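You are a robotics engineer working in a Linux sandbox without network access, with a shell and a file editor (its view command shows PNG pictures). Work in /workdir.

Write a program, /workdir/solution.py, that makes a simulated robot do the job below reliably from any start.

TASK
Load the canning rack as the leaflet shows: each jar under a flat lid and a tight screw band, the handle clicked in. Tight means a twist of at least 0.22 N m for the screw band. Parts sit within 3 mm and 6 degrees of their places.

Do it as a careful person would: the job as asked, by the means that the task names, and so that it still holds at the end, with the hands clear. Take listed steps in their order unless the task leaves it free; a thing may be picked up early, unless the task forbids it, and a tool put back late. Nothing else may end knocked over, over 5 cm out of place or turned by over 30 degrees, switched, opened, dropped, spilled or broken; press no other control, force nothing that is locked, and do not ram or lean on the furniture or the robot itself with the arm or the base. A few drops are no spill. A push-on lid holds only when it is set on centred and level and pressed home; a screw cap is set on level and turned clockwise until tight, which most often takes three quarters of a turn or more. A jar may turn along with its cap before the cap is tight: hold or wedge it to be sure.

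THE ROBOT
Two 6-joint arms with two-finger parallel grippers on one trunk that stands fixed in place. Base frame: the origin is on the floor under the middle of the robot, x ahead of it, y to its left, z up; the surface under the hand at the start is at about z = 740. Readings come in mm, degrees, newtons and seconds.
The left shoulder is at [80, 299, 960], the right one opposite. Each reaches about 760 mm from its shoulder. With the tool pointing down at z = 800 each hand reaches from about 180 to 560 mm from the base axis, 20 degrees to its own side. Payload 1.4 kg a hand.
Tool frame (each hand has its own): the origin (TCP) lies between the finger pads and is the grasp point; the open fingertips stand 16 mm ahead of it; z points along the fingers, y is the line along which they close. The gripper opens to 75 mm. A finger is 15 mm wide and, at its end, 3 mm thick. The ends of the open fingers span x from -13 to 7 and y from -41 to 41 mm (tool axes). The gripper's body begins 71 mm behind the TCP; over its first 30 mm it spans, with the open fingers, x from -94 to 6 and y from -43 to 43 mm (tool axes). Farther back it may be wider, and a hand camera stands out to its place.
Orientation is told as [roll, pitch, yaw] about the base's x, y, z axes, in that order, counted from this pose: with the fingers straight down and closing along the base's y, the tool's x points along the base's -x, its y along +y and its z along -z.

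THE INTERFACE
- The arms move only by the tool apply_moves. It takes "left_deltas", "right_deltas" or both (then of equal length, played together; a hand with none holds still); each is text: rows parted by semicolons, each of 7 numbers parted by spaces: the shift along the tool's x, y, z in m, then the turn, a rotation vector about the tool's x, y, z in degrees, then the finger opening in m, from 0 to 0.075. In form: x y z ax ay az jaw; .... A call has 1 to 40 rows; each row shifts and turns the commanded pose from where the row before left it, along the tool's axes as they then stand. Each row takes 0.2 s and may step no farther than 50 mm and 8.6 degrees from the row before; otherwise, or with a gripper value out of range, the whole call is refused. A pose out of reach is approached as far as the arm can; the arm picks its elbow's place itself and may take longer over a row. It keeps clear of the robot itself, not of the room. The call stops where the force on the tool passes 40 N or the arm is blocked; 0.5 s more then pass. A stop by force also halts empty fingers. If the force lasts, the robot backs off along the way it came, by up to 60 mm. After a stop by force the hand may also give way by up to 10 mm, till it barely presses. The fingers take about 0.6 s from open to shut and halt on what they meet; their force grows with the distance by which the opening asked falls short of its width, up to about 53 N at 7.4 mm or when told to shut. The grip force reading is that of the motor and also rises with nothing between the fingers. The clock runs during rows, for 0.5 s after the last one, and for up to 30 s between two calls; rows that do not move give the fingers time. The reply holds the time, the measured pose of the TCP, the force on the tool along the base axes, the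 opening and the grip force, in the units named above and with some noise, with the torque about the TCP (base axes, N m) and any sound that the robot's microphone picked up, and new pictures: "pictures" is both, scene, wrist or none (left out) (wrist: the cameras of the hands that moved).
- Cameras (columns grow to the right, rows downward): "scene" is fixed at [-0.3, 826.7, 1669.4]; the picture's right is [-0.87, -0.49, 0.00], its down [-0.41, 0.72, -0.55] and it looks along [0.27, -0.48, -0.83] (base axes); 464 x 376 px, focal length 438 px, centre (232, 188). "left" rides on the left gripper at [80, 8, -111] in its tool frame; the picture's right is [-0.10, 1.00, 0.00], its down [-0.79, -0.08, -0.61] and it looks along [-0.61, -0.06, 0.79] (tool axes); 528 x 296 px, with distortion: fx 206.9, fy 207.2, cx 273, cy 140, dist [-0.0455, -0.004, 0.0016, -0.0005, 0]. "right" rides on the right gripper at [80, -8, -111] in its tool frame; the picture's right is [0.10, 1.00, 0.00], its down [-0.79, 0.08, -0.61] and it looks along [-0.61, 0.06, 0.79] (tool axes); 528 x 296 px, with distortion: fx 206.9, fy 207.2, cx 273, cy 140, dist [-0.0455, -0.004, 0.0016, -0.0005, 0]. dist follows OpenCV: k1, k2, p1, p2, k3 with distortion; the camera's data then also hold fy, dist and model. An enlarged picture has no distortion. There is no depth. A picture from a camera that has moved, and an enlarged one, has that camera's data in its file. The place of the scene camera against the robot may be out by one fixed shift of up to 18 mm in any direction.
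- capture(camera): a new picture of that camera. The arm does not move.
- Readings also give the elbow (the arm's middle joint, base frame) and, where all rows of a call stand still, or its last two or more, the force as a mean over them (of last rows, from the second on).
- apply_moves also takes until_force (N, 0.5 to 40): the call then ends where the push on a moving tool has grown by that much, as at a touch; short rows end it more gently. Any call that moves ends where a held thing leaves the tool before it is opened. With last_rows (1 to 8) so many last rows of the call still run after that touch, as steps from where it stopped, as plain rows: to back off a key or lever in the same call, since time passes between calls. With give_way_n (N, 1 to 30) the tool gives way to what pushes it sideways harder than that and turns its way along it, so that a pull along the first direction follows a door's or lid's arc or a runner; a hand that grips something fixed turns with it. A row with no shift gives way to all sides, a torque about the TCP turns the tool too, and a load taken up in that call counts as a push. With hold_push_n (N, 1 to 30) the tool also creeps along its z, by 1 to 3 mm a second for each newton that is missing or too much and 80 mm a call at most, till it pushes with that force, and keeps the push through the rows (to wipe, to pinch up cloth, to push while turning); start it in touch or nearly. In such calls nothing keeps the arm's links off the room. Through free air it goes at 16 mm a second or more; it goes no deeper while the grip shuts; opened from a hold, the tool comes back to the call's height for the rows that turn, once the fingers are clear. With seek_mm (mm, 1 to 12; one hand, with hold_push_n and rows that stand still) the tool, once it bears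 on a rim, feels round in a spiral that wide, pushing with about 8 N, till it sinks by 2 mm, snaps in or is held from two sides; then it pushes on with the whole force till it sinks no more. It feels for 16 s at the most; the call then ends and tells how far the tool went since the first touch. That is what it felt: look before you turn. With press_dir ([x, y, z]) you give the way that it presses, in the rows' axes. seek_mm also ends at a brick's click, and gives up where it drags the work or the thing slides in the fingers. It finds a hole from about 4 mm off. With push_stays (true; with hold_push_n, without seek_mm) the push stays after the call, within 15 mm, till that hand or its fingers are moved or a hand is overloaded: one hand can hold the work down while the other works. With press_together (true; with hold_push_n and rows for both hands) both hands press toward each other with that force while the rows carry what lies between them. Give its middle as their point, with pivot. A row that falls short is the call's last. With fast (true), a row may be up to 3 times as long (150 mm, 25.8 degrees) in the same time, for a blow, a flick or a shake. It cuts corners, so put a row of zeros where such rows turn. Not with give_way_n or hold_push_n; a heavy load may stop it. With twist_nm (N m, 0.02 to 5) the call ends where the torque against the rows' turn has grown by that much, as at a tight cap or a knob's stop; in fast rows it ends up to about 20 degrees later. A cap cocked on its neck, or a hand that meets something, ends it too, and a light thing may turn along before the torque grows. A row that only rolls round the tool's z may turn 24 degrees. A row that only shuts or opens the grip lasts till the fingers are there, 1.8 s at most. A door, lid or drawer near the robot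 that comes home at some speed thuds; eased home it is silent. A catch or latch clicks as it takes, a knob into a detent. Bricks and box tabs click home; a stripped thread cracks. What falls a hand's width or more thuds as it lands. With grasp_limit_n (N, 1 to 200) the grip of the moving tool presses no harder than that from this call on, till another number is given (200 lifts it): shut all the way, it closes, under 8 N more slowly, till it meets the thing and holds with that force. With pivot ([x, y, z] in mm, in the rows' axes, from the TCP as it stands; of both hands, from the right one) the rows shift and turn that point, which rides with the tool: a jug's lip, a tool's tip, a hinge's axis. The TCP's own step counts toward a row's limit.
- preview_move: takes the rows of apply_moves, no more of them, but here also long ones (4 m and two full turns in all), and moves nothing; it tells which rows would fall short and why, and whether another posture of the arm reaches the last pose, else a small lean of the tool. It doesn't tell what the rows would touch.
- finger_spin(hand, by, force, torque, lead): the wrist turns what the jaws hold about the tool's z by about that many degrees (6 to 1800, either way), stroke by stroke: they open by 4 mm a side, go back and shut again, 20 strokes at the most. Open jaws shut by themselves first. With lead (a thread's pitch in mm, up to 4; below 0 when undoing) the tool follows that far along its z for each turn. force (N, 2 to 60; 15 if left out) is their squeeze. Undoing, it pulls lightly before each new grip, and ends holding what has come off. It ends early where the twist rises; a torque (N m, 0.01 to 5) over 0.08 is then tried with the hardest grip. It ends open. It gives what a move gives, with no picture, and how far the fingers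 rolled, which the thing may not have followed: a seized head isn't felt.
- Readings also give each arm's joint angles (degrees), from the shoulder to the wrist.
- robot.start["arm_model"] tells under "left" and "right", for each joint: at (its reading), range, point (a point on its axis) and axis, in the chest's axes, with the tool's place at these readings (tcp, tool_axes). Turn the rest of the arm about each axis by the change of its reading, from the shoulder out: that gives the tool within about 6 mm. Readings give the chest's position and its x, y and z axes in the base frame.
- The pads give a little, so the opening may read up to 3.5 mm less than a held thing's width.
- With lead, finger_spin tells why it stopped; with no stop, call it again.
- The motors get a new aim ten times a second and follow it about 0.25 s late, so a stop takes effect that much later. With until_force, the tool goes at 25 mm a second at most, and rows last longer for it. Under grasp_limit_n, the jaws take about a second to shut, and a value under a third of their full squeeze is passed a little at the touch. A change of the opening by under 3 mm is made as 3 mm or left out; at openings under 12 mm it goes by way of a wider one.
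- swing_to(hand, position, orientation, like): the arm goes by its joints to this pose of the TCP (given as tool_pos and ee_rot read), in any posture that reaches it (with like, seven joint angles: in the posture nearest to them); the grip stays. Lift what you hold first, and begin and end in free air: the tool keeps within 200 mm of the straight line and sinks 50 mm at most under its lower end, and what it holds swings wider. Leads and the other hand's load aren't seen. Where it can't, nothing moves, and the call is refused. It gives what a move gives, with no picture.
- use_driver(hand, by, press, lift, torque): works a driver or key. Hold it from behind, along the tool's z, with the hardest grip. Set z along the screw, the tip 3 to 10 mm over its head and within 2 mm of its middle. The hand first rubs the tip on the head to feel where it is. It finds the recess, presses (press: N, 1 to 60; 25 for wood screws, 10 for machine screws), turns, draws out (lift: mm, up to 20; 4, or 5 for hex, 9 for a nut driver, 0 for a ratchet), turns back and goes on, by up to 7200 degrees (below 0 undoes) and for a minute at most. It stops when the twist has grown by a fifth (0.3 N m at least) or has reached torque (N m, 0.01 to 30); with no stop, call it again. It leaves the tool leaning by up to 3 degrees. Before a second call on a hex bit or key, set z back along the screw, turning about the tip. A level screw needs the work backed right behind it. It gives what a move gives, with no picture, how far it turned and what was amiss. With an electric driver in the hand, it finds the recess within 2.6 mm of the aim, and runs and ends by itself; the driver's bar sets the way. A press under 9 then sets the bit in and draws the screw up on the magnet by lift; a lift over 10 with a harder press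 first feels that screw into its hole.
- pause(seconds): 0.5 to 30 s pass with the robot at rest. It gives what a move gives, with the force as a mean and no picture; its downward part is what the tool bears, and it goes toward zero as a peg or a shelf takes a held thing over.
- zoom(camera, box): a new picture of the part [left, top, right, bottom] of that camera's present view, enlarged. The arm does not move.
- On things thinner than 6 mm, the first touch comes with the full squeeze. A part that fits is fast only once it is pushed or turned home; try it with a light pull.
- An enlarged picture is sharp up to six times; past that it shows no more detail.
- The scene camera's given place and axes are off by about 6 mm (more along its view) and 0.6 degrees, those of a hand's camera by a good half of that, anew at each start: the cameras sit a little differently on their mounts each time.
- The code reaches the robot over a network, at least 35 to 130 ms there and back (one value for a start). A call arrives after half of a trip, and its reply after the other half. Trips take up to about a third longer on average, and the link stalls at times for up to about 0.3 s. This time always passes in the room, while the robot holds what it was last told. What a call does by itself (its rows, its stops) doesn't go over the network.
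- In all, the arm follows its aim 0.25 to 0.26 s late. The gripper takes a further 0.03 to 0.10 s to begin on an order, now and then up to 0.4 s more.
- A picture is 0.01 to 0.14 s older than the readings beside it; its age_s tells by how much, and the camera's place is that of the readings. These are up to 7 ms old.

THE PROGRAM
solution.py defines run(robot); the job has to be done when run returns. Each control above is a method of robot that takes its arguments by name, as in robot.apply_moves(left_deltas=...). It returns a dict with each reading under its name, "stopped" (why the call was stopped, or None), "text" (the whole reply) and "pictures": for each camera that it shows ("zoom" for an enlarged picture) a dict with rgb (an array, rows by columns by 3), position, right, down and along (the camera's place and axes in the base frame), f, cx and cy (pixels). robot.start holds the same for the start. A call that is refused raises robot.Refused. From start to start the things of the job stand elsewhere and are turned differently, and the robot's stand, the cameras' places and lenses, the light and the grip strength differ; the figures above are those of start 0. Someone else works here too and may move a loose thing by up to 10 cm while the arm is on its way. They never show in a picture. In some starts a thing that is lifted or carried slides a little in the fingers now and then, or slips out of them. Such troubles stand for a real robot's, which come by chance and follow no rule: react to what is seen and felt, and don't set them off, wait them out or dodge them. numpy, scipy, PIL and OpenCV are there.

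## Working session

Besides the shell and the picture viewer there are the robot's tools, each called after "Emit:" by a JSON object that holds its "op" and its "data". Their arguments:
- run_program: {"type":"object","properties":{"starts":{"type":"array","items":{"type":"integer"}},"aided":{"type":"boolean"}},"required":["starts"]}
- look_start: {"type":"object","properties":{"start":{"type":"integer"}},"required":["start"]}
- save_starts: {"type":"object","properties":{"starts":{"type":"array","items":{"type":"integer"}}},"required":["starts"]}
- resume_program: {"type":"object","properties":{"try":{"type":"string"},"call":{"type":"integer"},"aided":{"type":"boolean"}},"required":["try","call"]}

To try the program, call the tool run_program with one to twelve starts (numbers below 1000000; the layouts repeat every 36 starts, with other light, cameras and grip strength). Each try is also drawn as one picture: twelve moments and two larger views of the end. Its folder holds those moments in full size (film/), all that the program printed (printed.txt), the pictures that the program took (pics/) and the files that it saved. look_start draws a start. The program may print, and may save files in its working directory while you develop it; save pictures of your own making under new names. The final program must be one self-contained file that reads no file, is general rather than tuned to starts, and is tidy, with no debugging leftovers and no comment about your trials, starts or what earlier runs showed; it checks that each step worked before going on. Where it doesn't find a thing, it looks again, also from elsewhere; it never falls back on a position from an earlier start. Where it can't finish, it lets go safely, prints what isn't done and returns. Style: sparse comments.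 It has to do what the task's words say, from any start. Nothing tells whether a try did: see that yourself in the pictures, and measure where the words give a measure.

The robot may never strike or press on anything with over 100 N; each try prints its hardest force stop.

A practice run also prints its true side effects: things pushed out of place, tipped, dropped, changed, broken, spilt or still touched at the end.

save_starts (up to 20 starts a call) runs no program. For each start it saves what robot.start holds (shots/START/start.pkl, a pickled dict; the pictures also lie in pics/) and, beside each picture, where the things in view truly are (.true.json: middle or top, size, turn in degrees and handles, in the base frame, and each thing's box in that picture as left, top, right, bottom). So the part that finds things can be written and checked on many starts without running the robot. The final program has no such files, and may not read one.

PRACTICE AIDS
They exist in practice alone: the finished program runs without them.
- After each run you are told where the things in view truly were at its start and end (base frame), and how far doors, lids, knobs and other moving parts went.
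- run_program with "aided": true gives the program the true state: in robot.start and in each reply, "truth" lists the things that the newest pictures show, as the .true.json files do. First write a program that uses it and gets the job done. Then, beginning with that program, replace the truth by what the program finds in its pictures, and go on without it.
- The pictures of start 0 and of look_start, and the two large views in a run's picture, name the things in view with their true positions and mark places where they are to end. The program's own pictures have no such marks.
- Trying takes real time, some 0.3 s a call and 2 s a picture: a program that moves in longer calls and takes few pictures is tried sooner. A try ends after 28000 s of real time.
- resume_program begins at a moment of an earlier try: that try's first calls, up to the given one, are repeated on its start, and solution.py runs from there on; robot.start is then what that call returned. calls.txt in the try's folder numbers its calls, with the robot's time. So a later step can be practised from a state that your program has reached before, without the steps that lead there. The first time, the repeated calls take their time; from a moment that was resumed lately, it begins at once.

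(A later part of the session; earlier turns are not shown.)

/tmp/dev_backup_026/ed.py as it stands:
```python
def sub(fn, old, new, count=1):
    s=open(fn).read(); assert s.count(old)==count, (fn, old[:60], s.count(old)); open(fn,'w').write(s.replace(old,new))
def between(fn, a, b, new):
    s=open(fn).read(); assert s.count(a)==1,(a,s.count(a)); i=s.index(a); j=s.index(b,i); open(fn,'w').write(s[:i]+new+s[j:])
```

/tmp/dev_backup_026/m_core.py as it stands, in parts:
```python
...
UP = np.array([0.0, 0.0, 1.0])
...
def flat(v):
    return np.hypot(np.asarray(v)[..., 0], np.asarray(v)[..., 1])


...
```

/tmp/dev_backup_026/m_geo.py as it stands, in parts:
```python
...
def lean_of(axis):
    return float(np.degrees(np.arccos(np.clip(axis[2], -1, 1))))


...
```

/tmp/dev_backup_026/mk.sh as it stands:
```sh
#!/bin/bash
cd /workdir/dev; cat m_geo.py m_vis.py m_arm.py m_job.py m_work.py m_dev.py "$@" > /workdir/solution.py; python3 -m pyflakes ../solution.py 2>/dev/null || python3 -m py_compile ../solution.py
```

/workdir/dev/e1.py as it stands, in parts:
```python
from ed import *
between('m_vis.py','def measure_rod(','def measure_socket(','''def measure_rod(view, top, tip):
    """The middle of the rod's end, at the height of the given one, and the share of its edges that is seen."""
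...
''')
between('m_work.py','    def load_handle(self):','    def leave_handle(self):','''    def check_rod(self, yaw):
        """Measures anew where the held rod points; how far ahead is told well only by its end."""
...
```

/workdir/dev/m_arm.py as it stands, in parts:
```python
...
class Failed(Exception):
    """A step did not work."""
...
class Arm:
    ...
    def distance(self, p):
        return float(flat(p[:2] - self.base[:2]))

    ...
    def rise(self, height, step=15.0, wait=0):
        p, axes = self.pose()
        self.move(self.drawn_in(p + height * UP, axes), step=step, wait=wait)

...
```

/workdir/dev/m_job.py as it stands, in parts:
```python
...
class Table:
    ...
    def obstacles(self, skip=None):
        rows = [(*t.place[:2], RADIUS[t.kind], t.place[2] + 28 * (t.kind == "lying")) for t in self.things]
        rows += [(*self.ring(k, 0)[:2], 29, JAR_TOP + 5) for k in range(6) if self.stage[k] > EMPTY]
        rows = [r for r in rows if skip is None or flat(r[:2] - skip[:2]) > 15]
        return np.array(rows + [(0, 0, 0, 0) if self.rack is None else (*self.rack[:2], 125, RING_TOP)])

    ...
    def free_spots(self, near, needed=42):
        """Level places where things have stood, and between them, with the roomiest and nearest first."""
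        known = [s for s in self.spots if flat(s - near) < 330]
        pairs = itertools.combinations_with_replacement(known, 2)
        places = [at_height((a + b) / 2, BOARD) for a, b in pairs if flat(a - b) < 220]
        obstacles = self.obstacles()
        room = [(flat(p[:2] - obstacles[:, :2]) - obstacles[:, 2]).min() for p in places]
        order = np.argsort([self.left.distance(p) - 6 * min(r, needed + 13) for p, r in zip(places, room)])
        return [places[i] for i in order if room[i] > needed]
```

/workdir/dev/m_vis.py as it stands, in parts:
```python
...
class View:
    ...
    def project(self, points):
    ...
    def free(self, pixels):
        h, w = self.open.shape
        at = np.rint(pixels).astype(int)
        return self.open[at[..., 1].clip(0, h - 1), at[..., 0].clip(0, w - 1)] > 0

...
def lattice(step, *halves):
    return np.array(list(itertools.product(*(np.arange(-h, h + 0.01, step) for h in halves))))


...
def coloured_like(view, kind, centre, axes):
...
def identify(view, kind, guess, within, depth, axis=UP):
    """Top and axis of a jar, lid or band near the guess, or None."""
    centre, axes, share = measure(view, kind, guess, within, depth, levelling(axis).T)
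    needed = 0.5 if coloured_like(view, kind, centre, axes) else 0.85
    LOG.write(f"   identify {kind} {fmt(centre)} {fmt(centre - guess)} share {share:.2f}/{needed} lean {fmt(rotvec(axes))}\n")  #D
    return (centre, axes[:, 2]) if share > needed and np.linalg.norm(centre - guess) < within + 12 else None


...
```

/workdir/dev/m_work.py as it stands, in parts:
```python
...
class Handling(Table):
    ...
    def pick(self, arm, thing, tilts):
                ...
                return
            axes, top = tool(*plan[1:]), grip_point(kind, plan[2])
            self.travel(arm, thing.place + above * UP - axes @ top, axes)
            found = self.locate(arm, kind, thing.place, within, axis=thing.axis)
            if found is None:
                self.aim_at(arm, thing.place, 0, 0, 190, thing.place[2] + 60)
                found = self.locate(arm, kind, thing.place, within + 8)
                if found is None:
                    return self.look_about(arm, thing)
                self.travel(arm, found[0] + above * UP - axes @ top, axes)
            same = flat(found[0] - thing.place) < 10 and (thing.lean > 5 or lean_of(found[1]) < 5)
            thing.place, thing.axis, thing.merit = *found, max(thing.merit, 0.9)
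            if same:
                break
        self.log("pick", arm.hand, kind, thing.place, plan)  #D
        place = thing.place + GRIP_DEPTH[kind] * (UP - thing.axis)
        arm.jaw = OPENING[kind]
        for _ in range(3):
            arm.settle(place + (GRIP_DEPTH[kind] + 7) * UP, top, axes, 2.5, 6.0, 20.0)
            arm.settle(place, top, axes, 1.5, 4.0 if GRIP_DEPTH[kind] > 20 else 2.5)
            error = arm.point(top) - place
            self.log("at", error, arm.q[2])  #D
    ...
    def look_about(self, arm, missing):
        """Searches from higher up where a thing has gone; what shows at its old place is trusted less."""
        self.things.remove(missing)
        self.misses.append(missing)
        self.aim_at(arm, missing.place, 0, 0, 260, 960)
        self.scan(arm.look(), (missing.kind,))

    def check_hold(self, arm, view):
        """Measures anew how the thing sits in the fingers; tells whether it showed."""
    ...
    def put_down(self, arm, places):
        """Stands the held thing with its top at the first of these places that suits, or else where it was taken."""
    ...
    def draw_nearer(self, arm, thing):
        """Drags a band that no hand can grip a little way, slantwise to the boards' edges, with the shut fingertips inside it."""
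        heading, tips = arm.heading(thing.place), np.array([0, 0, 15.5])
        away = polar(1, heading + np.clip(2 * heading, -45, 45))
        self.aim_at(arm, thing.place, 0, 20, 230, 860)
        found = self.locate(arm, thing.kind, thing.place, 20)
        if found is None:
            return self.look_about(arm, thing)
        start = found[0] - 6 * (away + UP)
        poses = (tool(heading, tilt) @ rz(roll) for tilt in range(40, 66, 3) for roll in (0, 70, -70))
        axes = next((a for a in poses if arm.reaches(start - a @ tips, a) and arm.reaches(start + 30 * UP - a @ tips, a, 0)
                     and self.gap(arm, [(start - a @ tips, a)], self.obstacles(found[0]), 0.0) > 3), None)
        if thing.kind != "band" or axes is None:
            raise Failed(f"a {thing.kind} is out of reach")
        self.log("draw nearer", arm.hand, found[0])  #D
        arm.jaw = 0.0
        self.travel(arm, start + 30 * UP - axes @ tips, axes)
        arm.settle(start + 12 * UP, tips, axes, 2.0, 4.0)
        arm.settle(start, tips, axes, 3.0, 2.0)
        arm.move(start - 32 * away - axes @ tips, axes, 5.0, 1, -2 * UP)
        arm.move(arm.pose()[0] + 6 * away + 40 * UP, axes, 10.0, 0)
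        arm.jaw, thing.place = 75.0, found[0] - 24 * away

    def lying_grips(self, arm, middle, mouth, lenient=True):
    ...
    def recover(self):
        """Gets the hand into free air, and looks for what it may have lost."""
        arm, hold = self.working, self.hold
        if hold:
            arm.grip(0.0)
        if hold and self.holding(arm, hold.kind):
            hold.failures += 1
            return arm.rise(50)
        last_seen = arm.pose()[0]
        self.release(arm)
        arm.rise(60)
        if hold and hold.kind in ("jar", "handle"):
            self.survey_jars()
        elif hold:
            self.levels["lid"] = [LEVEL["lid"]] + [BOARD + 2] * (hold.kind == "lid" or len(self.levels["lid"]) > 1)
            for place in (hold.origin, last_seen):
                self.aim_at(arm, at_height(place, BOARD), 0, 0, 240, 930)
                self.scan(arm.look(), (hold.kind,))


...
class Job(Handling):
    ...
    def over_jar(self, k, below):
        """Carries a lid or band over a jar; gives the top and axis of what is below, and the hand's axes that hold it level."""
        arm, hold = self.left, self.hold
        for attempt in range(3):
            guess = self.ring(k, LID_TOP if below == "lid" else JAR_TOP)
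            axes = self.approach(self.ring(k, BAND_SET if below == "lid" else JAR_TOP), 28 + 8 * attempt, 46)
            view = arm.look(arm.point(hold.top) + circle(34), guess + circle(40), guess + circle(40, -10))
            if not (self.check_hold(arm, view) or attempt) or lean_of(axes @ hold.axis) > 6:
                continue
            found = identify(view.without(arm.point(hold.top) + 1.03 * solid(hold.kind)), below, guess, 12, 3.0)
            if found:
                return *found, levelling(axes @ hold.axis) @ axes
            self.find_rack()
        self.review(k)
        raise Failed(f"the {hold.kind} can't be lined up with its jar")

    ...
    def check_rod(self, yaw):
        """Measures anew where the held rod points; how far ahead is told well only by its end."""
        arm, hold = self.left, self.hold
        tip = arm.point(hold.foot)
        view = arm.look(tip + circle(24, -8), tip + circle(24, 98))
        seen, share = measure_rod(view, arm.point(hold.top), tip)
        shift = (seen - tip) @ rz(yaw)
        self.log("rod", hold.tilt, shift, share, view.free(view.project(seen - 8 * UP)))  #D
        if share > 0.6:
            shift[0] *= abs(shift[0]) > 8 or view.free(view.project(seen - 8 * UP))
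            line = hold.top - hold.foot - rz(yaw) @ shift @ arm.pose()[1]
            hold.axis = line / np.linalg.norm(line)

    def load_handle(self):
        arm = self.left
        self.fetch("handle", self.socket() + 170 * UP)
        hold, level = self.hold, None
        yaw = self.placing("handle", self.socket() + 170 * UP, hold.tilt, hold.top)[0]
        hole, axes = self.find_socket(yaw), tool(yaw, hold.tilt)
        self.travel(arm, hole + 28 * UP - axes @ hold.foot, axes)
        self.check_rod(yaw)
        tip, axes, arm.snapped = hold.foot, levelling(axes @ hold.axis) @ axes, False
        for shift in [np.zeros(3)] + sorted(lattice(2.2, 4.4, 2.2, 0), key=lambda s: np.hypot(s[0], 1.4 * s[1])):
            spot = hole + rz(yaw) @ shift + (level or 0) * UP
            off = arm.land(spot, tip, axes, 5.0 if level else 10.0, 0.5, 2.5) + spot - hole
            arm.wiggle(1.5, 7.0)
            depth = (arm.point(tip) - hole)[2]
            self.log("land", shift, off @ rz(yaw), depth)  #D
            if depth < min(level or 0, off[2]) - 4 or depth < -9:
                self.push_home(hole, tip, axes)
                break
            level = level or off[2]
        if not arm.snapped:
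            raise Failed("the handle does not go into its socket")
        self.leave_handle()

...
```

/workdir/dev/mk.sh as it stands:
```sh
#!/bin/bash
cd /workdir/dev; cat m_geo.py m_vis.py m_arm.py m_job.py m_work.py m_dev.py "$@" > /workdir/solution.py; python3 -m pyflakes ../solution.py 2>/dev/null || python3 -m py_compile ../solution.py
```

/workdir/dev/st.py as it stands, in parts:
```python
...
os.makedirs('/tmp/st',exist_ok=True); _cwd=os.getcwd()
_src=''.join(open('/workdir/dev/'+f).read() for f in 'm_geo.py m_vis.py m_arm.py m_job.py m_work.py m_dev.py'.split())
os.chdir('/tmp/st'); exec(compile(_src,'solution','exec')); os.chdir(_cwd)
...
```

```bash
cd /workdir/dev; python3 - <<'E'
from ed import *
sub('m_vis.py','''    needed = 0.5 if coloured_like(view, kind, centre, axes) else 0.85
''','''    needed = np.interp(flat(centre - guess), (6, 16), (0.5, 0.68)) if coloured_like(view, kind, centre, axes) else 0.85
''')
sub('m_work.py','''            return self.look_about(arm, thing)
        start = found[0] - 6 * (away + UP)
''','''            return self.look_about(arm, thing)
        expected, (thing.place, thing.axis) = thing.place, found
        if flat(thing.place - expected) > 8:
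            return
        start = thing.place - 6 * (away + UP)
''')
sub('m_work.py',"self.obstacles(found[0]), 0.0) > 3), None)","self.obstacles(thing.place), 0.0) > 3), None)")
sub('m_work.py','''self.log("draw nearer", arm.hand, found[0])''','''self.log("draw nearer", arm.hand, thing.place)''')
sub('m_work.py','''        arm.jaw, thing.place = 75.0, found[0] - 24 * away
''','''        arm.jaw, thing.place, thing.axis = 75.0, thing.place - 24 * away, UP
''')
sub('m_work.py','''            if not (self.check_hold(arm, view) or attempt) or lean_of(axes @ hold.axis) > 6:
                continue
''','''            seen = self.check_hold(arm, view)
            if attempt and abs(hold.axis[1]) > 0.1:
                hold.failures += 1
                raise Failed(f"the {hold.kind} sits askew in the fingers")
            if not (seen or attempt) or lean_of(axes @ hold.axis) > 6:
                continue
''')
sub('m_work.py','''            shift[0] *= abs(shift[0]) > 8 or view.free(view.project(seen - 8 * UP))
''','''            shift[0] *= 1 if abs(shift[0]) > 8 or view.free(view.project(seen - 8 * UP)) else 0.3
''')
sub('m_work.py','''        for shift in [np.zeros(3)] + sorted(lattice(2.2, 4.4, 2.2, 0), key=lambda s: np.hypot(s[0], 1.4 * s[1])):
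''','''        shifts = sorted(lattice(2.2, 8.8, 2.2, 0), key=lambda s: np.hypot(s[0] + 0.5, 2.8 * s[1]))
        for shift in shifts[:1] + shifts[:19]:
''')
sub('m_job.py','''        known = [s for s in self.spots if flat(s - near) < 330]
        pairs = itertools.combinations_with_replacement(known, 2)
''','''        pairs = itertools.combinations_with_replacement(self.spots, 2)
''')
sub('m_job.py','''        order = np.argsort([self.left.distance(p) - 6 * min(r, needed + 13) for p, r in zip(places, room)])
''','''        order = np.argsort([self.left.distance(p) - 6 * min(r, needed + 13) + 1000 * (flat(p - near) > 330) for p, r in zip(places, room)])
''')
E
python3 - <<'E'
import numpy as np, itertools
L=np.array(list(itertools.product(np.arange(-8.8,8.81,2.2),np.arange(-2.2,2.21,2.2))))
print([tuple(np.round(s,1).tolist()) for s in sorted(L,key=lambda s: np.hypot(s[0]+0.5,2.8*s[1]))[:19]])
E
grep -nE "put down|TROUBLE|pick .* band|hold " ../runs/034_start35/notes.txt | cut -c1-170 | sed -n 14,70p
```

```text
[(0.0, 0.0), (-2.2, 0.0), (2.2, 0.0), (-4.4, 0.0), (4.4, 0.0), (-6.6, 0.0), (0.0, -2.2), (0.0, 2.2), (-2.2, -2.2), (-2.2, 2.2), (2.2, -2.2), (2.2, 2.2), (6.6, 0.0), (-4.4, -2.2), (-4.4, 2.2), (4.4, -2.2), (4.4, 2.2), (-8.8, 0.0), (-6.6, -2.2)]
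226:371 480s put down lid [369.3 -23.8 771.8] [-0.2 -0.0 1.5]
234:387 503s hold [0.6 -0.0 9.3] [0.5 -0.0 10.2] 0.95 [0.09 -0.17 0.00]
242:395 512s pick left band [509.7 -126.5 762.4] (40.46 -27.91 46)
246:404 524s hold [-2.9 0.0 9.6] [-3.3 -0.0 10.3] 0.84 [0.10 -0.18 0.00]
252:412 533s hold [-2.8 0.0 9.6] [-2.9 0.0 9.6] 0.98 [-1.9 -2.7 -0.0]
300:487 645s pick right band [331.6 -199.3 760.1] (5.14 5.45 10)
304:495 658s put down band [410.9 -69.0 764.0] [-1.00 -0.91 0.43]
308:503 670s pick left band [404.7 -72.4 762.9] (28.00 -46.59 38)
312:511 681s hold [-4.0 0.0 8.2] [-3.8 0.0 8.9] 0.91 [-0.11 -0.35 -0.00]
318:520 692s hold [-3.6 0.1 8.6] [-3.5 -0.0 8.4] 0.97 [-0.1 -2.0 0.0]
355:587 793s pick left band [324.1 -27.0 761.4] (27.04 -6.12 25)
359:595 803s put down band [324.1 -27.0 761.4] [-0.85 -0.37 0.33]
364:604 812s pick left band [323.9 -27.1 761.1] (27.77 -6.06 25)
368:612 822s put down band [323.9 -27.1 761.1] [-1.34 0.84 -0.23]
373:621 830s pick left band [323.1 -26.0 760.6] (27.37 -6.10 25)
377:630 842s put down band [323.1 -26.0 760.6] [-0.60 0.76 -0.21]
382:639 850s pick left band [322.7 -25.3 760.6] (27.22 -6.11 25)
386:648 861s put down band [322.7 -25.3 760.6] [-1.17 1.17 0.27]
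391:657 870s pick left band [322.0 -24.2 760.4] (26.98 -6.01 25)
395:666 881s put down band [322.0 -24.2 760.4] [0.11 0.55 -0.11]
398:672 887s TROUBLE no band could be brought within reach
402:677 892s pick left band [321.0 -24.1 760.1] (26.74 -6.18 25)
406:685 902s put down band [321.0 -24.1 760.1] [-1.6 0.7 -0.0]
411:694 911s pick left band [320.0 -23.1 760.2] (40.17 -21.11 30)
415:701 920s hold [-0.1 0.0 6.9] [-0.2 -0.6 6.2] 0.97 [4.7 -4.2 0.1]
417:704 922s hold [-0.2 -0.6 6.2] [-0.2 -0.6 6.3] 0.97 [5.3 -3.1 -0.0]
419:707 923s hold [-0.2 -0.6 6.3] [-0.2 -0.6 6.2] 0.97 [5.4 -2.7 0.0]
427:713 929s TROUBLE the band can't be lined up with its jar
430:718 934s hold [-0.2 -0.6 6.2] [-0.2 -0.6 6.3] 0.97 [5.4 -2.6 -0.0]
432:721 936s hold [-0.2 -0.6 6.3] [-0.2 -0.6 6.2] 0.96 [5.3 -3.1 0.0]
434:724 937s hold [-0.2 -0.6 6.2] [-0.2 -0.6 6.2] 0.98 [5.4 -2.8 -0.0]
442:730 942s TROUBLE the band can't be lined up with its jar
445:736 951s put down band [410.9 -69.0 764.0] [-2.4 -0.9 2.0]
448:742 956s pick left band [410.2 -70.5 762.9] (20.00 -46.70 30)
452:751 967s hold [-1.4 -0.0 7.9] [-0.8 -0.0 7.6] 1.00 [-0.12 -0.43 -0.00]
458:757 975s hold [-0.8 -0.0 7.6] [-0.7 0.1 7.3] 0.99 [-0.8 -1.8 0.0]
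489:808 1060s pick right band [626.0 -18.3 763.3] (33.54 26.24 41)
493:816 1072s put down band [410.9 -69.0 764.0] [0.09 -0.10 -1.41]
497:824 1086s pick left band [402.6 -72.9 762.8] (10.00 -46.44 20)
501:831 1095s hold [-0.1 -0.0 6.1] [0.3 0.1 5.3] 0.86 [0.31 0.02 0.00]
507:837 1102s hold [0.3 0.1 5.3] [0.2 0.0 5.3] 0.99 [-0.2 -3.2 -0.0]
565:936 1245s pick right band [645.6 -127.8 762.9] (32.04 1.00 34)
569:944 1258s put down band [410.9 -69.0 764.0] [0.0 -0.0 -1.7]
573:952 1271s pick left band [403.4 -72.2 762.8] (10.00 -46.44 20)
577:960 1281s hold [0.7 0.0 6.6] [0.5 -0.0 6.0] 0.89 [0.71 -0.52 -0.00]
583:968 1291s hold [0.5 -0.0 6.0] [0.6 0.0 6.0] 0.95 [-1.8 -2.3 -0.0]
630:1039 1400s pick right band [667.6 -259.2 758.4] (52.03 -26.15 34)
634:1048 1415s put down band [410.2 -70.5 764.0] [1.16 0.38 -0.17]
638:1056 1428s pick left band [402.4 -73.4 762.8] (10.00 -46.49 20)
642:1065 1440s hold [0.9 0.0 7.8] [1.0 0.1 7.5] 0.89 [0.18 0.04 0.00]
648:1072 1448s hold [1.0 0.1 7.5] [1.0 0.1 7.4] 0.95 [-0.5 -3.1 0.0]
```

```bash
cd /workdir/dev; ./mk.sh; (timeout 500 python3 mock.py 1 2 4 7 10 13 22 29 2>&1 | tail -12 | cut -c1-200); cd ..; grep -lE "left the tool|slipped" runs/*/notes.txt | while read f; do echo $f; grep -B1 -E "TROUBLE.*(left the tool|slipped)" $f | cut -c1-110 | grep -v '^--' | head -4; done 2>/dev/null | head -70
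```

```text
1 clock 945 calls 479 cpu 14 in rack [6, 6, 6, 1] elbow [ 44.  29. 129. -17.  90.  -0. 407.  -1.] 42.0
Not done, as the handle does not go into its socket. Still left: the handle to click in.
2 clock 1081 calls 626 cpu 10 in rack [6, 6, 6, 0] elbow [  8.  -5. 132.  14.  90.  -0.  21.   1.] 36.0
4 clock 974 calls 497 cpu 14 in rack [6, 6, 6, 1] elbow [ 38.  24. 138. -21.  90.  -0. 425.  -1.] 42.0
7 clock 981 calls 516 cpu 9 in rack [6, 6, 6, 1] elbow [ 13.  -9. 141.   7.  83.  62. 427.  -1.] 41.0
10 clock 955 calls 487 cpu 13 in rack [6, 6, 6, 1] elbow [-24.   7. 138.  24.  90.  -0.  98.   1.] 42.0
13 clock 917 calls 462 cpu 10 in rack [6, 6, 6, 1] elbow [ 24.  -7. 144.  31. 101.  46. 407.   1.] 43.0
22 clock 891 calls 452 cpu 9 in rack [6, 6, 6, 1] elbow [ 32.  -0. 147.  -4.  78. -16. 257.   1.] 43.0
29 clock 902 calls 459 cpu 10 in rack [6, 6, 6, 1] elbow [-14.  -5. 146.  40.  85.  73. 407.   1.] 43.0
runs/020_start12/notes.txt
runs/021_start17/notes.txt
93 !! apply_moves stopped in row 4 (left hand): the held thing left the tool; the commanded pose is now the me
94 145s TROUBLE the left arm stopped: stopped in row 4 (left hand): the held thing left the tool; the commande
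171 !! apply_moves stopped in row 4 (left hand): the held thing left the tool; the commanded pose is now the m
172 256s TROUBLE the left arm stopped: stopped in row 4 (left hand): the held thing left the tool; the command
runs/024_start12/notes.txt
232 !! apply_moves stopped in row 5 (left hand): the held thing left the tool; the commanded pose is now the m
233 335s TROUBLE the left arm stopped: stopped in row 5 (left hand): the held thing left the tool; the command
runs/026_start16/notes.txt
59 !! apply_moves stopped in row 4 (left hand): the held thing left the tool; the commanded pose is now the me
60 98s TROUBLE the left arm stopped: stopped in row 4 (left hand): the held thing left the tool; the commanded
runs/026_start17/notes.txt
54 !! apply_moves stopped in row 1 (left hand): the held thing left the tool; the commanded pose is now the me
55 86s TROUBLE the left arm stopped: stopped in row 1 (left hand): the held thing left the tool; the commanded
runs/026_start18/notes.txt
655 !! apply_moves stopped in row 1 (left hand): the held thing left the tool; the commanded pose is now the m
656 935s TROUBLE the left arm stopped: stopped in row 1 (left hand): the held thing left the tool; the command
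runs/026_start4/notes.txt
723 1040s travel 1 13.04 9.68
725 1044s TROUBLE the band has slipped out
runs/026_start6/notes.txt
200 !! apply_moves stopped in row 1 (left hand): the held thing left the tool; the commanded pose is now the m
201 310s TROUBLE the left arm stopped: stopped in row 1 (left hand): the held thing left the tool; the command
271 !! apply_moves stopped in row 1 (left hand): the held thing left the tool; the commanded pose is now the m
272 407s TROUBLE the left arm stopped: stopped in row 1 (left hand): the held thing left the tool; the command
runs/027_start16/notes.txt
103 133s travel 5 32.02 24
106 138s TROUBLE the jar has slipped out
246 !! apply_moves stopped in row 4 (left hand): the held thing left the tool; the commanded pose is now the m
247 331s TROUBLE the left arm stopped: stopped in row 4 (left hand): the held thing left the tool; the command
runs/027_start17/notes.txt
138 !! apply_moves stopped in row 4 (left hand): the held thing left the tool; the commanded pose is now the m
139 176s TROUBLE the left arm stopped: stopped in row 4 (left hand): the held thing left the tool; the command
runs/027_start3/notes.txt
75 !! apply_moves stopped in row 4 (left hand): the held thing left the tool; the commanded pose is now the me
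76 87s TROUBLE the left arm stopped: stopped in row 4 (left hand): the held thing left the tool; the commanded
runs/027_start4/notes.txt
287 !! apply_moves stopped in row 1 (left hand): the held thing left the tool; the commanded pose is now the m
288 374s TROUBLE the left arm stopped: stopped in row 1 (left hand): the held thing left the tool; the command
runs/034_start34/notes.txt
144 !! apply_moves stopped in row 4 (left hand): the held thing left the tool; the commanded pose is now the m
145 180s TROUBLE the left arm stopped: stopped in row 4 (left hand): the held thing left the tool; the command
runs/034_start52/notes.txt
286 !! apply_moves stopped in row 1 (left hand): the held thing left the tool; the commanded pose is now the m
287 370s TROUBLE the left arm stopped: stopped in row 1 (left hand): the held thing left the tool; the command
runs/034_start66/notes.txt
319 !! apply_moves stopped in row 1 (left hand): the held thing left the tool; the commanded pose is now the m
320 430s TROUBLE the left arm stopped: stopped in row 1 (left hand): the held thing left the tool; the command
runs/034_start74/notes.txt
404 !! apply_moves stopped in row 1 (left hand): the held thing left the tool; the commanded pose is now the m
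405 500s TROUBLE the left arm stopped: stopped in row 1 (left hand): the held thing left the tool; the command
```

```bash
cd /workdir; for s in 34 52 66 74; do echo "== $s"; grep -nE "left the tool" -B4 -A14 runs/034_start$s/notes.txt | grep -vE "travel|track|identify|!!" | cut -c1-230 | head -14; done
```

```text
== 34
82-139 172s pick left jar [412.0 492.2 825.0] (0.00 28.66 10)
83-141 175s at [0.3 -0.5 1.9] 87.63
84-142 176s width 55.10
87:145 180s TROUBLE the left arm stopped: stopped in row 4 (left hand): the held thing left the tool; the commanded pose is now the measured one
89-151 186s scan ((jar [342.9 361.2 824.0] 0.76) (jar [313.5 546.8 824.0] 0.72) (jar [414.7 504.4 824.0] 0.81))
91-154 190s scan ((jar [342.9 361.2 824.0] 0.76) (jar [313.5 546.8 824.0] 0.72) (jar [417.7 505.4 824.0] 0.88) (handle [572.3 359.8 911.0] 1.08))
93-157 193s scan ((jar [342.9 361.2 824.0] 0.76) (jar [313.5 546.8 824.0] 0.72) (jar [417.7 505.4 824.0] 0.88) (handle [572.3 359.8 911.0] 1.08))
95-160 196s scan ((jar [342.9 361.2 824.0] 0.76) (jar [417.7 505.4 824.0] 0.88) (handle [572.3 359.8 911.0] 1.08) (jar [316.3 548.0 824.0] 0.86))
96-160 196s == 1 (1 0 0 0 1 1)
99-163 199s pick left jar [413.2 503.5 825.0] (0.00 29.87 10)
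100-165 202s at [-0.94 0.11 1.12] 86.04
101-166 203s width 54.80
== 52
165-277 358s lid off [0.8 6.2 1.2] 6.54 None None
167-285 368s pinch -0.56 25 [-1.26 -0.15 0.19]
169:287 370s TROUBLE the left arm stopped: stopped in row 1 (left hand): the held thing left the tool; the commanded pose is now the measured one
170-289 372s == 5 (1 1 1 1 1 2)
172-290 372s lid off [1.00 1.19 -1.28] 0.88 None None
174-297 381s pinch -5.49 25 [0.28 0.44 1.21]
175-298 382s   width 47.60
177-301 385s lid off [-0.11 1.07 -0.57] 0.65 None None
178-301 385s == 0 (1 1 1 1 1 3)
181-304 389s pick left lid [450.4 -112.7 771.3] (26.25 -60.81 30)
182-306 392s at [-0.09 0.02 1.30] 66.80
183-307 393s width 46.80
== 66
196-315 422s lid off [5.4 -5.1 2.4] 8.79 None None
198-318 427s pinch -1.25 10 [0.51 0.16 0.10]
200:320 430s TROUBLE the left arm stopped: stopped in row 1 (left hand): the held thing left the tool; the commanded pose is now the measured one
201-322 432s == 1 (3 2 1 3 3 3)
203-323 432s lid off [3.1 -0.2 0.7] 0.88 None None
205-326 440s pinch -4.11 10 [0.19 0.36 0.47]
206-327 441s   width 47.40
208-330 445s lid off [0.92 0.21 0.93] 0.63 None None
209-330 445s == 2 (3 3 1 3 3 3)
213-335 456s pick right lid [371.1 -250.4 772.7] (9.00 69.23 10)
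214-337 459s at [-0.65 0.76 -0.03] 124.23
== 74
236-398 490s lid off [4.7 0.5 1.9] 5.42 None None
238-403 497s pinch 37.42 41 [0.42 0.35 1.45]
240:405 500s TROUBLE the left arm stopped: stopped in row 1 (left hand): the held thing left the tool; the commanded pose is now the measured one
241-407 502s == 5 (3 3 3 3 3 2)
243-408 502s lid off [3.0 -0.9 0.4] 4.52 None None
245-413 510s pinch -4.15 46 [-0.13 -0.07 -1.17]
246-414 511s   width 47.50
248-417 514s lid off [-1.6 -0.2 0.1] 0.41 None None
249-417 514s == 5 (3 3 3 3 3 3)
252-420 519s pick left band [618.4 29.4 764.9] (36.00 -25.82 46)
253-424 524s at [0.42 -0.31 0.58] 74.77
254-425 525s width 52.90
```

```bash
cd /workdir; for f in runs/027_start16 runs/026_start4 runs/020_start12; do echo "== $f"; grep -nE "has slipped" -B9 -A10 $f/notes.txt | grep -vE "track|identify" | cut -c1-200 | head -20; done; for f in runs/021_start17 runs/024_start12 runs/026_start16 runs/026_start17 runs/026_start18 runs/026_start6 runs/027_start16 runs/027_start17 runs/027_start3 runs/027_start4; do echo "== $f"; grep -E "!!.*left the tool" -B4 $f/notes.txt | grep -vE "track|identify|travel|!!| at " | cut -c1-100; done
```

```text
== runs/027_start16
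55-93 118s down [0.11 -0.59 0.57]
57-96 121s == 0 (0 0 0 0 0 1)
58-96 121s travel 4 28.97 24
60-99 126s pick left jar [479.8 486.5 823.7] (10.00 23.88 20)
61-101 130s at [-0.7 0.5 1.7] 93.03
62-102 131s width 54.60
63-103 133s travel 5 32.02 24
64:106 138s TROUBLE the jar has slipped out
65-109 142s travel 1 132.36 24
66-112 145s scan ((jar [349.2 557.2 824.0] 0.78) (jar [385.4 399.4 824.0] 0.78) (jar [477.1 396.8 824.0] 0.77))
67-112 145s travel 1 149.53 24
68-115 149s scan ((jar [349.2 557.2 824.0] 0.78) (jar [385.4 399.4 824.0] 0.78) (jar [475.9 397.1 824.0] 0.80))
69-115 149s travel 1 149.48 24
70-118 152s scan ((jar [349.2 557.2 824.0] 0.78) (jar [385.4 399.4 824.0] 0.78) (jar [475.9 397.1 824.0] 0.80))
71-118 152s travel 1 150.30 24
72-121 155s scan ((jar [349.2 557.2 824.0] 0.78) (jar [385.4 399.4 824.0] 0.78) (jar [475.9 397.1 824.0] 0.80))
73-121 155s travel 1 149.69 24
74-124 158s scan ((jar [349.2 557.2 824.0] 0.78) (jar [385.4 399.4 824.0] 0.78) (jar [475.9 397.1 824.0] 0.80))
== runs/026_start4
462-716 1029s lid off [-7.9 2.8 1.8] 9.57 (329 229 822 -147 6) (334 227 784 163 0)
463-716 1029s travel 1 -8.87 -9.87
464-719 1035s pinch -7.87 10 [-0.21 0.59 1.25]
465-720 1037s   width 47.40
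467-723 1040s lid off [-4.5 1.0 -0.7] 1.10 (333 227 821 -145 0) (334 227 784 164 0)
468-723 1040s == 2 (5 5 3 5 5 5)
469-723 1040s travel 1 13.04 9.68
470:725 1044s TROUBLE the band has slipped out
471-728 1048s travel 1 90.43 24
472-730 1051s scan ()
473-730 1051s travel 1 87.28 24
474-732 1055s scan ()
475-732 1055s == 2 (5 5 3 5 5 5)
476-732 1055s travel 1 88.76 24
477-734 1058s scan ()
478-734 1058s travel 1 97.59 24
479-736 1060s scan ()
480-736 1060s travel 1 99.89 24
== runs/020_start12
== runs/021_start17
87 135s pick left jar [297.1 694.3 825.6] (0.00 59.04 10)
91 141s width 54.40
--
167 249s locate jar [302.3 494.3 823.2] 0.94 0.00 True
167 249s pick left jar [302.3 494.3 823.2] (0.00 38.89 10)
170 254s width 54.40
== runs/024_start12
228 327s pick left jar [505.7 421.4 826.0] (0.00 15.32 10)
231 332s width 54.60
== runs/026_start16
53 87s pick left jar [501.5 616.7 824.1] (15.00 35.43 25)
57 94s width 54.20
== runs/026_start17
49 78s pick left jar [382.3 724.5 826.9] (15.00 52.76 25)
52 83s width 54.40
== runs/026_start18
647 924s lid off [1.0 -8.2 3.2] 0.82 (568 313 823 -125 0) (567 325 784 -24 0)
654 933s pinch -5.41 15 [3.0 -3.3 4.3]
== runs/026_start6
197 303s lid off [5.5 10.6 1.6] 6.56 (547 140 822 -140 7) (544 134 784 -111 0)
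199 307s pinch 5.21 20 [0.80 0.76 1.24]
--
267 399s lid off [-2.8 5.9 1.0] 3.75 (486 271 822 -141 4) (490 269 784 48 0)
270 405s pinch 2.87 10 [-0.27 -0.22 0.10]
== runs/027_start16
241 322s pick left jar [385.9 398.0 824.9] (0.00 16.99 10)
244 327s width 54.90
== runs/027_start17
134 169s pick left jar [414.1 487.2 824.4] (0.00 27.80 10)
137 174s width 55.20
== runs/027_start3
70 79s pick left jar [458.9 651.8 825.8] (10.85 41.31 20)
73 83s width 55.00
== runs/027_start4
282 367s lid off [-5.7 -5.4 1.9] 6.56 (477 243 822 -124 7) (481 248 784 -14 0)
286 372s pinch -2.49 10 [-0.3 0.8 -1.6]
```

```bash
cd /workdir; grep -E "lying|pick .* jar|TROUBLE|put down jar|end" runs/027_start16/notes.txt | grep -v scan | cut -c1-140 | head -30; ls runs/027_start16; sed -n 100,107p runs/027_start16/calls.txt | cut -c1-260
```

```text
76 91s pick left jar [502.7 616.0 823.5] (15.00 35.50 25)
99 126s pick left jar [479.8 486.5 823.7] (10.00 23.88 20)
106 138s TROUBLE the jar has slipped out
130 165s pick left jar [475.6 395.0 824.4] (10.00 13.14 20)
221 294s pick left jar [345.6 556.0 824.4] (0.00 41.65 10)
241 322s pick left jar [385.9 398.0 824.9] (0.00 16.99 10)
247 331s TROUBLE the left arm stopped: stopped in row 4 (left hand): the held thing left the tool; the commanded pose is now the measured on
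271 357s pick left jar [392.4 406.4 825.0] (0.00 18.40 10)
297 391s lying 0.69 [363.0 684.8 773.0] 84.00
297 391s lying grip -3.00 [11.0 -12.2 83.5] False
314 423s lying 0.75 [371.4 479.4 778.0] 300.00
314 423s lying grip -37.00 [46.7 -27.0 112.7] True
325 445s put down jar [385.9 398.0 824.0] [-1.0 0.3 -4.9]
331 453s pick left jar [387.1 395.4 824.8] (0.00 16.83 10)
421 545s lying 0.44 [603.9 -335.4 773.0] 309.00
421 545s TROUBLE the lying jar is out of reach
426 551s lying 0.44 [599.9 -331.4 773.0] 129.00
426 551s TROUBLE the lying jar is out of reach
431 556s lying 0.45 [603.9 -336.4 773.0] 309.00
431 556s TROUBLE the lying jar is out of reach
436 562s lying 0.44 [603.9 -337.4 773.0] 309.00
436 562s TROUBLE the lying jar is out of reach
441 567s lying 0.44 [603.9 -337.4 773.0] 309.00
441 567s TROUBLE the lying jar is out of reach
446 572s lying 0.42 [604.9 -338.4 773.0] 309.00
446 572s TROUBLE the lying jar is out of reach
451 578s lying 0.42 [603.9 -337.4 773.0] 309.00
451 578s TROUBLE the lying jar is out of reach
456 583s lying 0.45 [603.9 -337.4 773.0] 309.00
456 583s TROUBLE the lying jar is out of reach
calls.txt
film
film.png
log.pkl
notes.txt
pics
printed.txt
solution.py
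states.pkl
100 127.9 s apply_moves
101 129.7 s apply_moves
102 131.3 s apply_moves
103 133.0 s apply_moves
104 137.2 s apply_moves
105 138.1 s swing_to
106 138.2 s zoom
107 139.1 s apply_moves
```

```bash
cd /workdir; ls runs/027_start16/film; cd dev; python3 - <<'E'
import pickle
f=open('../runs/027_start16/log.pkl','rb')
while True:
    try: n,name,kw,d=pickle.load(f)
    except EOFError: break
    if 101<=n<=107:
        print(n,name,d.get('clock'),d.get('left_tool_pos'),d.get('left_grip_width'),d.get('left_gripper_force'),[l for l in d.get('text','').splitlines() if not l.startswith(('left_','right_','clock','chest'))][:3], len(kw.get('left_deltas','').split(';')))
    if n in (112,127):
        print([(t['name'],[int(v) for v in t['centre']],t.get('tilt')) for t in d.get('truth',[]) if 'jelly' in t['name']])
E
```

```text
00_0s.png
01_24s.png
02_51s.png
03_90s.png
04_116s.png
05_148s.png
06_187s.png
07_232s.png
08_293s.png
09_402s.png
10_503s.png
11_593s.png
101 apply_moves 129.7 [478.0, 489.3, 814.7] 75.0 0.0 ["left joints allow a turn about the tool's z of: [120.0, -120.0]"] 6
102 apply_moves 131.3 [478.4, 488.7, 814.5] 54.6 55.9 ["left joints allow a turn about the tool's z of: [120.0, -120.0]"] 1
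103 apply_moves 133.0 [479.6, 489.8, 847.3] 54.6 55.7 ["left joints allow a turn about the tool's z of: [120.0, -120.0]"] 5
104 apply_moves 137.2 [568.3, 232.7, 910.0] 45.1 52.2 ["left joints allow a turn about the tool's z of: [120.0, -120.0]"] 18
105 swing_to 138.1 [572.9, 232.2, 909.1] 45.1 53.2 [] 1
106 zoom None None None None ['4.34 times; it has an f, cx and cy of its own'] 1
107 apply_moves 139.1 [572.9, 232.1, 908.8] 45.1 52.7 ["left joints allow a turn about the tool's z of: [120.0, -120.0]"] 1
[('filled jelly jar', [365, 681, 768], 90), ('filled jelly jar', [348, 552, 787], 0), ('filled jelly jar', [386, 395, 787], 0), ('filled jelly jar', [591, 152, 784], 0), ('filled jelly jar', [600, 237, 799], 48), ('filled jelly jar', [476, 393, 787], 0)]
[('filled jelly jar', [365, 681, 768], 90), ('filled jelly jar', [348, 552, 787], 0), ('filled jelly jar', [386, 395, 787], 0), ('filled jelly jar', [591, 152, 784], 0), ('filled jelly jar', [600, 237, 799], 48), ('filled jelly jar', [476, 393, 787], 0)]
```

View /workdir/runs/027_start16/film.png

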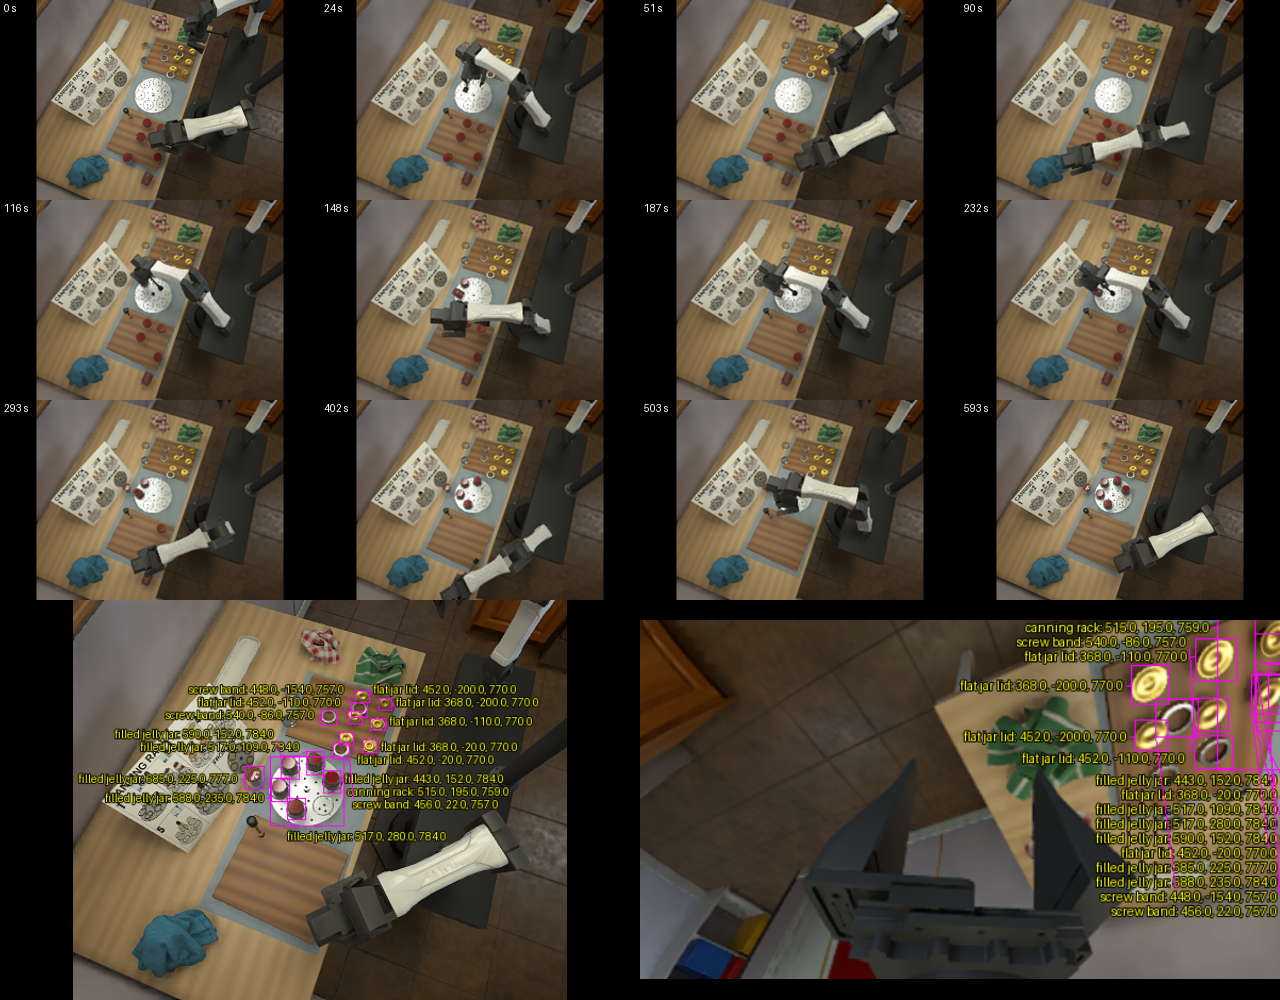

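```bash
cd /workdir; python3 - <<'E'
import re,glob,numpy as np
n={}
for f in sorted(glob.glob('runs/02[6-9]_start*/notes.txt')+glob.glob('runs/03*_start*/notes.txt')):
    kind=None; first=False
    for l in open(f):
        m=re.match(r'\d+ \d+s pick \w+ (\w+)',l)
        if m: kind=m[1]; first=True
        m=re.match(r'(\d+) \d+s hold \[(.*?)\] \[(.*?)\] ([\d.]+) \[(.*?)\]',l)
        if m and kind:
            a,b=(np.array(m[i].split(),float) for i in (2,3)); r=np.array(m[5].split(),float)
            n[kind]=n.get(kind,0)+first
            if first and (np.linalg.norm(b-a)>(4.5 if kind=='jar' else 3.2) or float(m[4])<0.6 or np.linalg.norm(r)>6): print(f[5:-10],m[1],kind,np.round(b-a,1),m[4],r)
            first=False
print(n)
E
```

```text
026_start16 241 lid [-3.4 -0.7  3.7] 1.04 [ 1.6  1.7 -0. ]
026_start2 57 jar [ 9.2  0.  -3.2] 0.57 [-0.8 -2.6  0. ]
026_start38 60 jar [ 10.7   0.9 -13.6] 0.68 [-0.2 -2.6  0. ]
026_start38 81 jar [ 15.1   1.4 -13.1] 0.70 [-0.2 -7.  -0. ]
026_start4 56 jar [-5.6 -0.5  2.2] 0.20 [ 0.1  1.8 -0. ]
026_start4 692 band [ 1.6  0.4 -0.3] 0.48 [ 9.7 -7.1  0.7]
026_start7 57 jar [  9.4   1.5 -11.6] 0.59 [ 0.9  5.1 -0. ]
026_start9 56 jar [ 7.  -0.6 -9.5] 0.59 [ 0.25  1.43 -0.  ]
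027_start12 191 lid [-3.5 -0.1  3.8] 0.94 [-0.02  0.19  0.  ]
027_start16 339 jar [1.5 0.1 5.7] 0.89 [-0.45 -0.33  0.  ]
027_start2 81 jar [ 7.6  0.2 -0.6] 0.62 [ 0.3 -1.7  0. ]
027_start7 80 jar [ 3.8 -1.9 -5.8] 0.63 [ 1.2  7.2 -0.1]
027_start8 752 band [ 2.7  5.8 -2.2] 0.74 [-10.3  10.4   0.5]
027_start9 78 jar [ 7.  -0.8 -9.3] 0.50 [ 0.94  1.26 -0.  ]
031_start21 89 jar [ 11.6   0.4 -15.7] 0.46 [-0.36  0.91 -0.  ]
031_start21 206 lid [-1.6  0.   2.9] 0.89 [-0.32 -0.61 -0.  ]
031_start22 730 band [ 2.1  0.1 -2.6] 0.83 [ 0.53  0.93 -0.  ]
031_start23 314 lid [-2.4  0.6  2.8] 0.79 [-2.3  0.3  0.1]
031_start23 510 band [  8.9  -0.9 -10.4] 0.75 [-0.43 -1.33 -0.  ]
031_start25 77 jar [3.9 3.  3.1] 0.49 [ 0.3 -4.6  0.1]
031_start26 219 lid [-9.1 -0.6  9.8] 0.90 [-1.1  2.1 -0. ]
031_start26 271 lid [-2.9 -0.3  3.9] 0.85 [-0.35  0.55 -0.12]
031_start31 81 jar [-5.2 -0.8  3.2] 0.80 [ 0.19  1.23 -0.04]
031_start31 327 band [  8.6   3.1 -11.8] 0.82 [-0.91 -0.61  0.  ]
034_start33 77 jar [ 7.5  0.  -0.2] 0.41 [-0.4 -3.6  0. ]
034_start34 423 band [ 3.6 -0.1  6.3] 0.93 [0.6 2.  0. ]
034_start34 668 band [-6.4  0.9  5.5] 0.81 [-12.8  10.6   0.8]
034_start35 701 band [-0.1 -0.6 -0.7] 0.97 [ 4.7 -4.2  0.1]
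034_start53 124 jar [1.8 0.1 6. ] 0.96 [ 0.1 -2.  -0. ]
034_start62 340 band [-2.5 -0.1  2.4] 0.99 [ 0.14 -0.66 -0.  ]
034_start65 691 band [ 1.2 -1.9 -0.4] 0.81 [14.2  6.8  1. ]
034_start74 81 jar [ 13.2  -0.1 -14.2] 0.61 [ 1.1 -2.5  0.1]
{'jar': 279, 'lid': 265, 'band': 248}
```

```bash
cd /workdir/dev; python3 - <<'E'
from ed import *
sub('m_work.py','''            return arm.rise(50)
        last_seen''','''            return arm.rise(50)
        if hold and hold.kind == "jar" and arm.width > 40:
            # it has slid down and hangs by its neck
            hold.top, arm.held = hold.top - 18 * hold.axis, arm.held - 18 * hold.axis
            arm.rise(50)
            return self.put_down(arm, [])
        last_seen''')
E
./mk.sh; mkdir -p old/s035; cp m_*.py old/s035/; timeout 200 python3 mock.py 16 2>&1 | tail -2 | cut -c1-150
```

```text
16 clock 1046 calls 553 cpu 15 in rack [6, 6, 6, 1] elbow [ 34.  30. 136. -33.  90.  -0. 479.  -1.] 41.0
```

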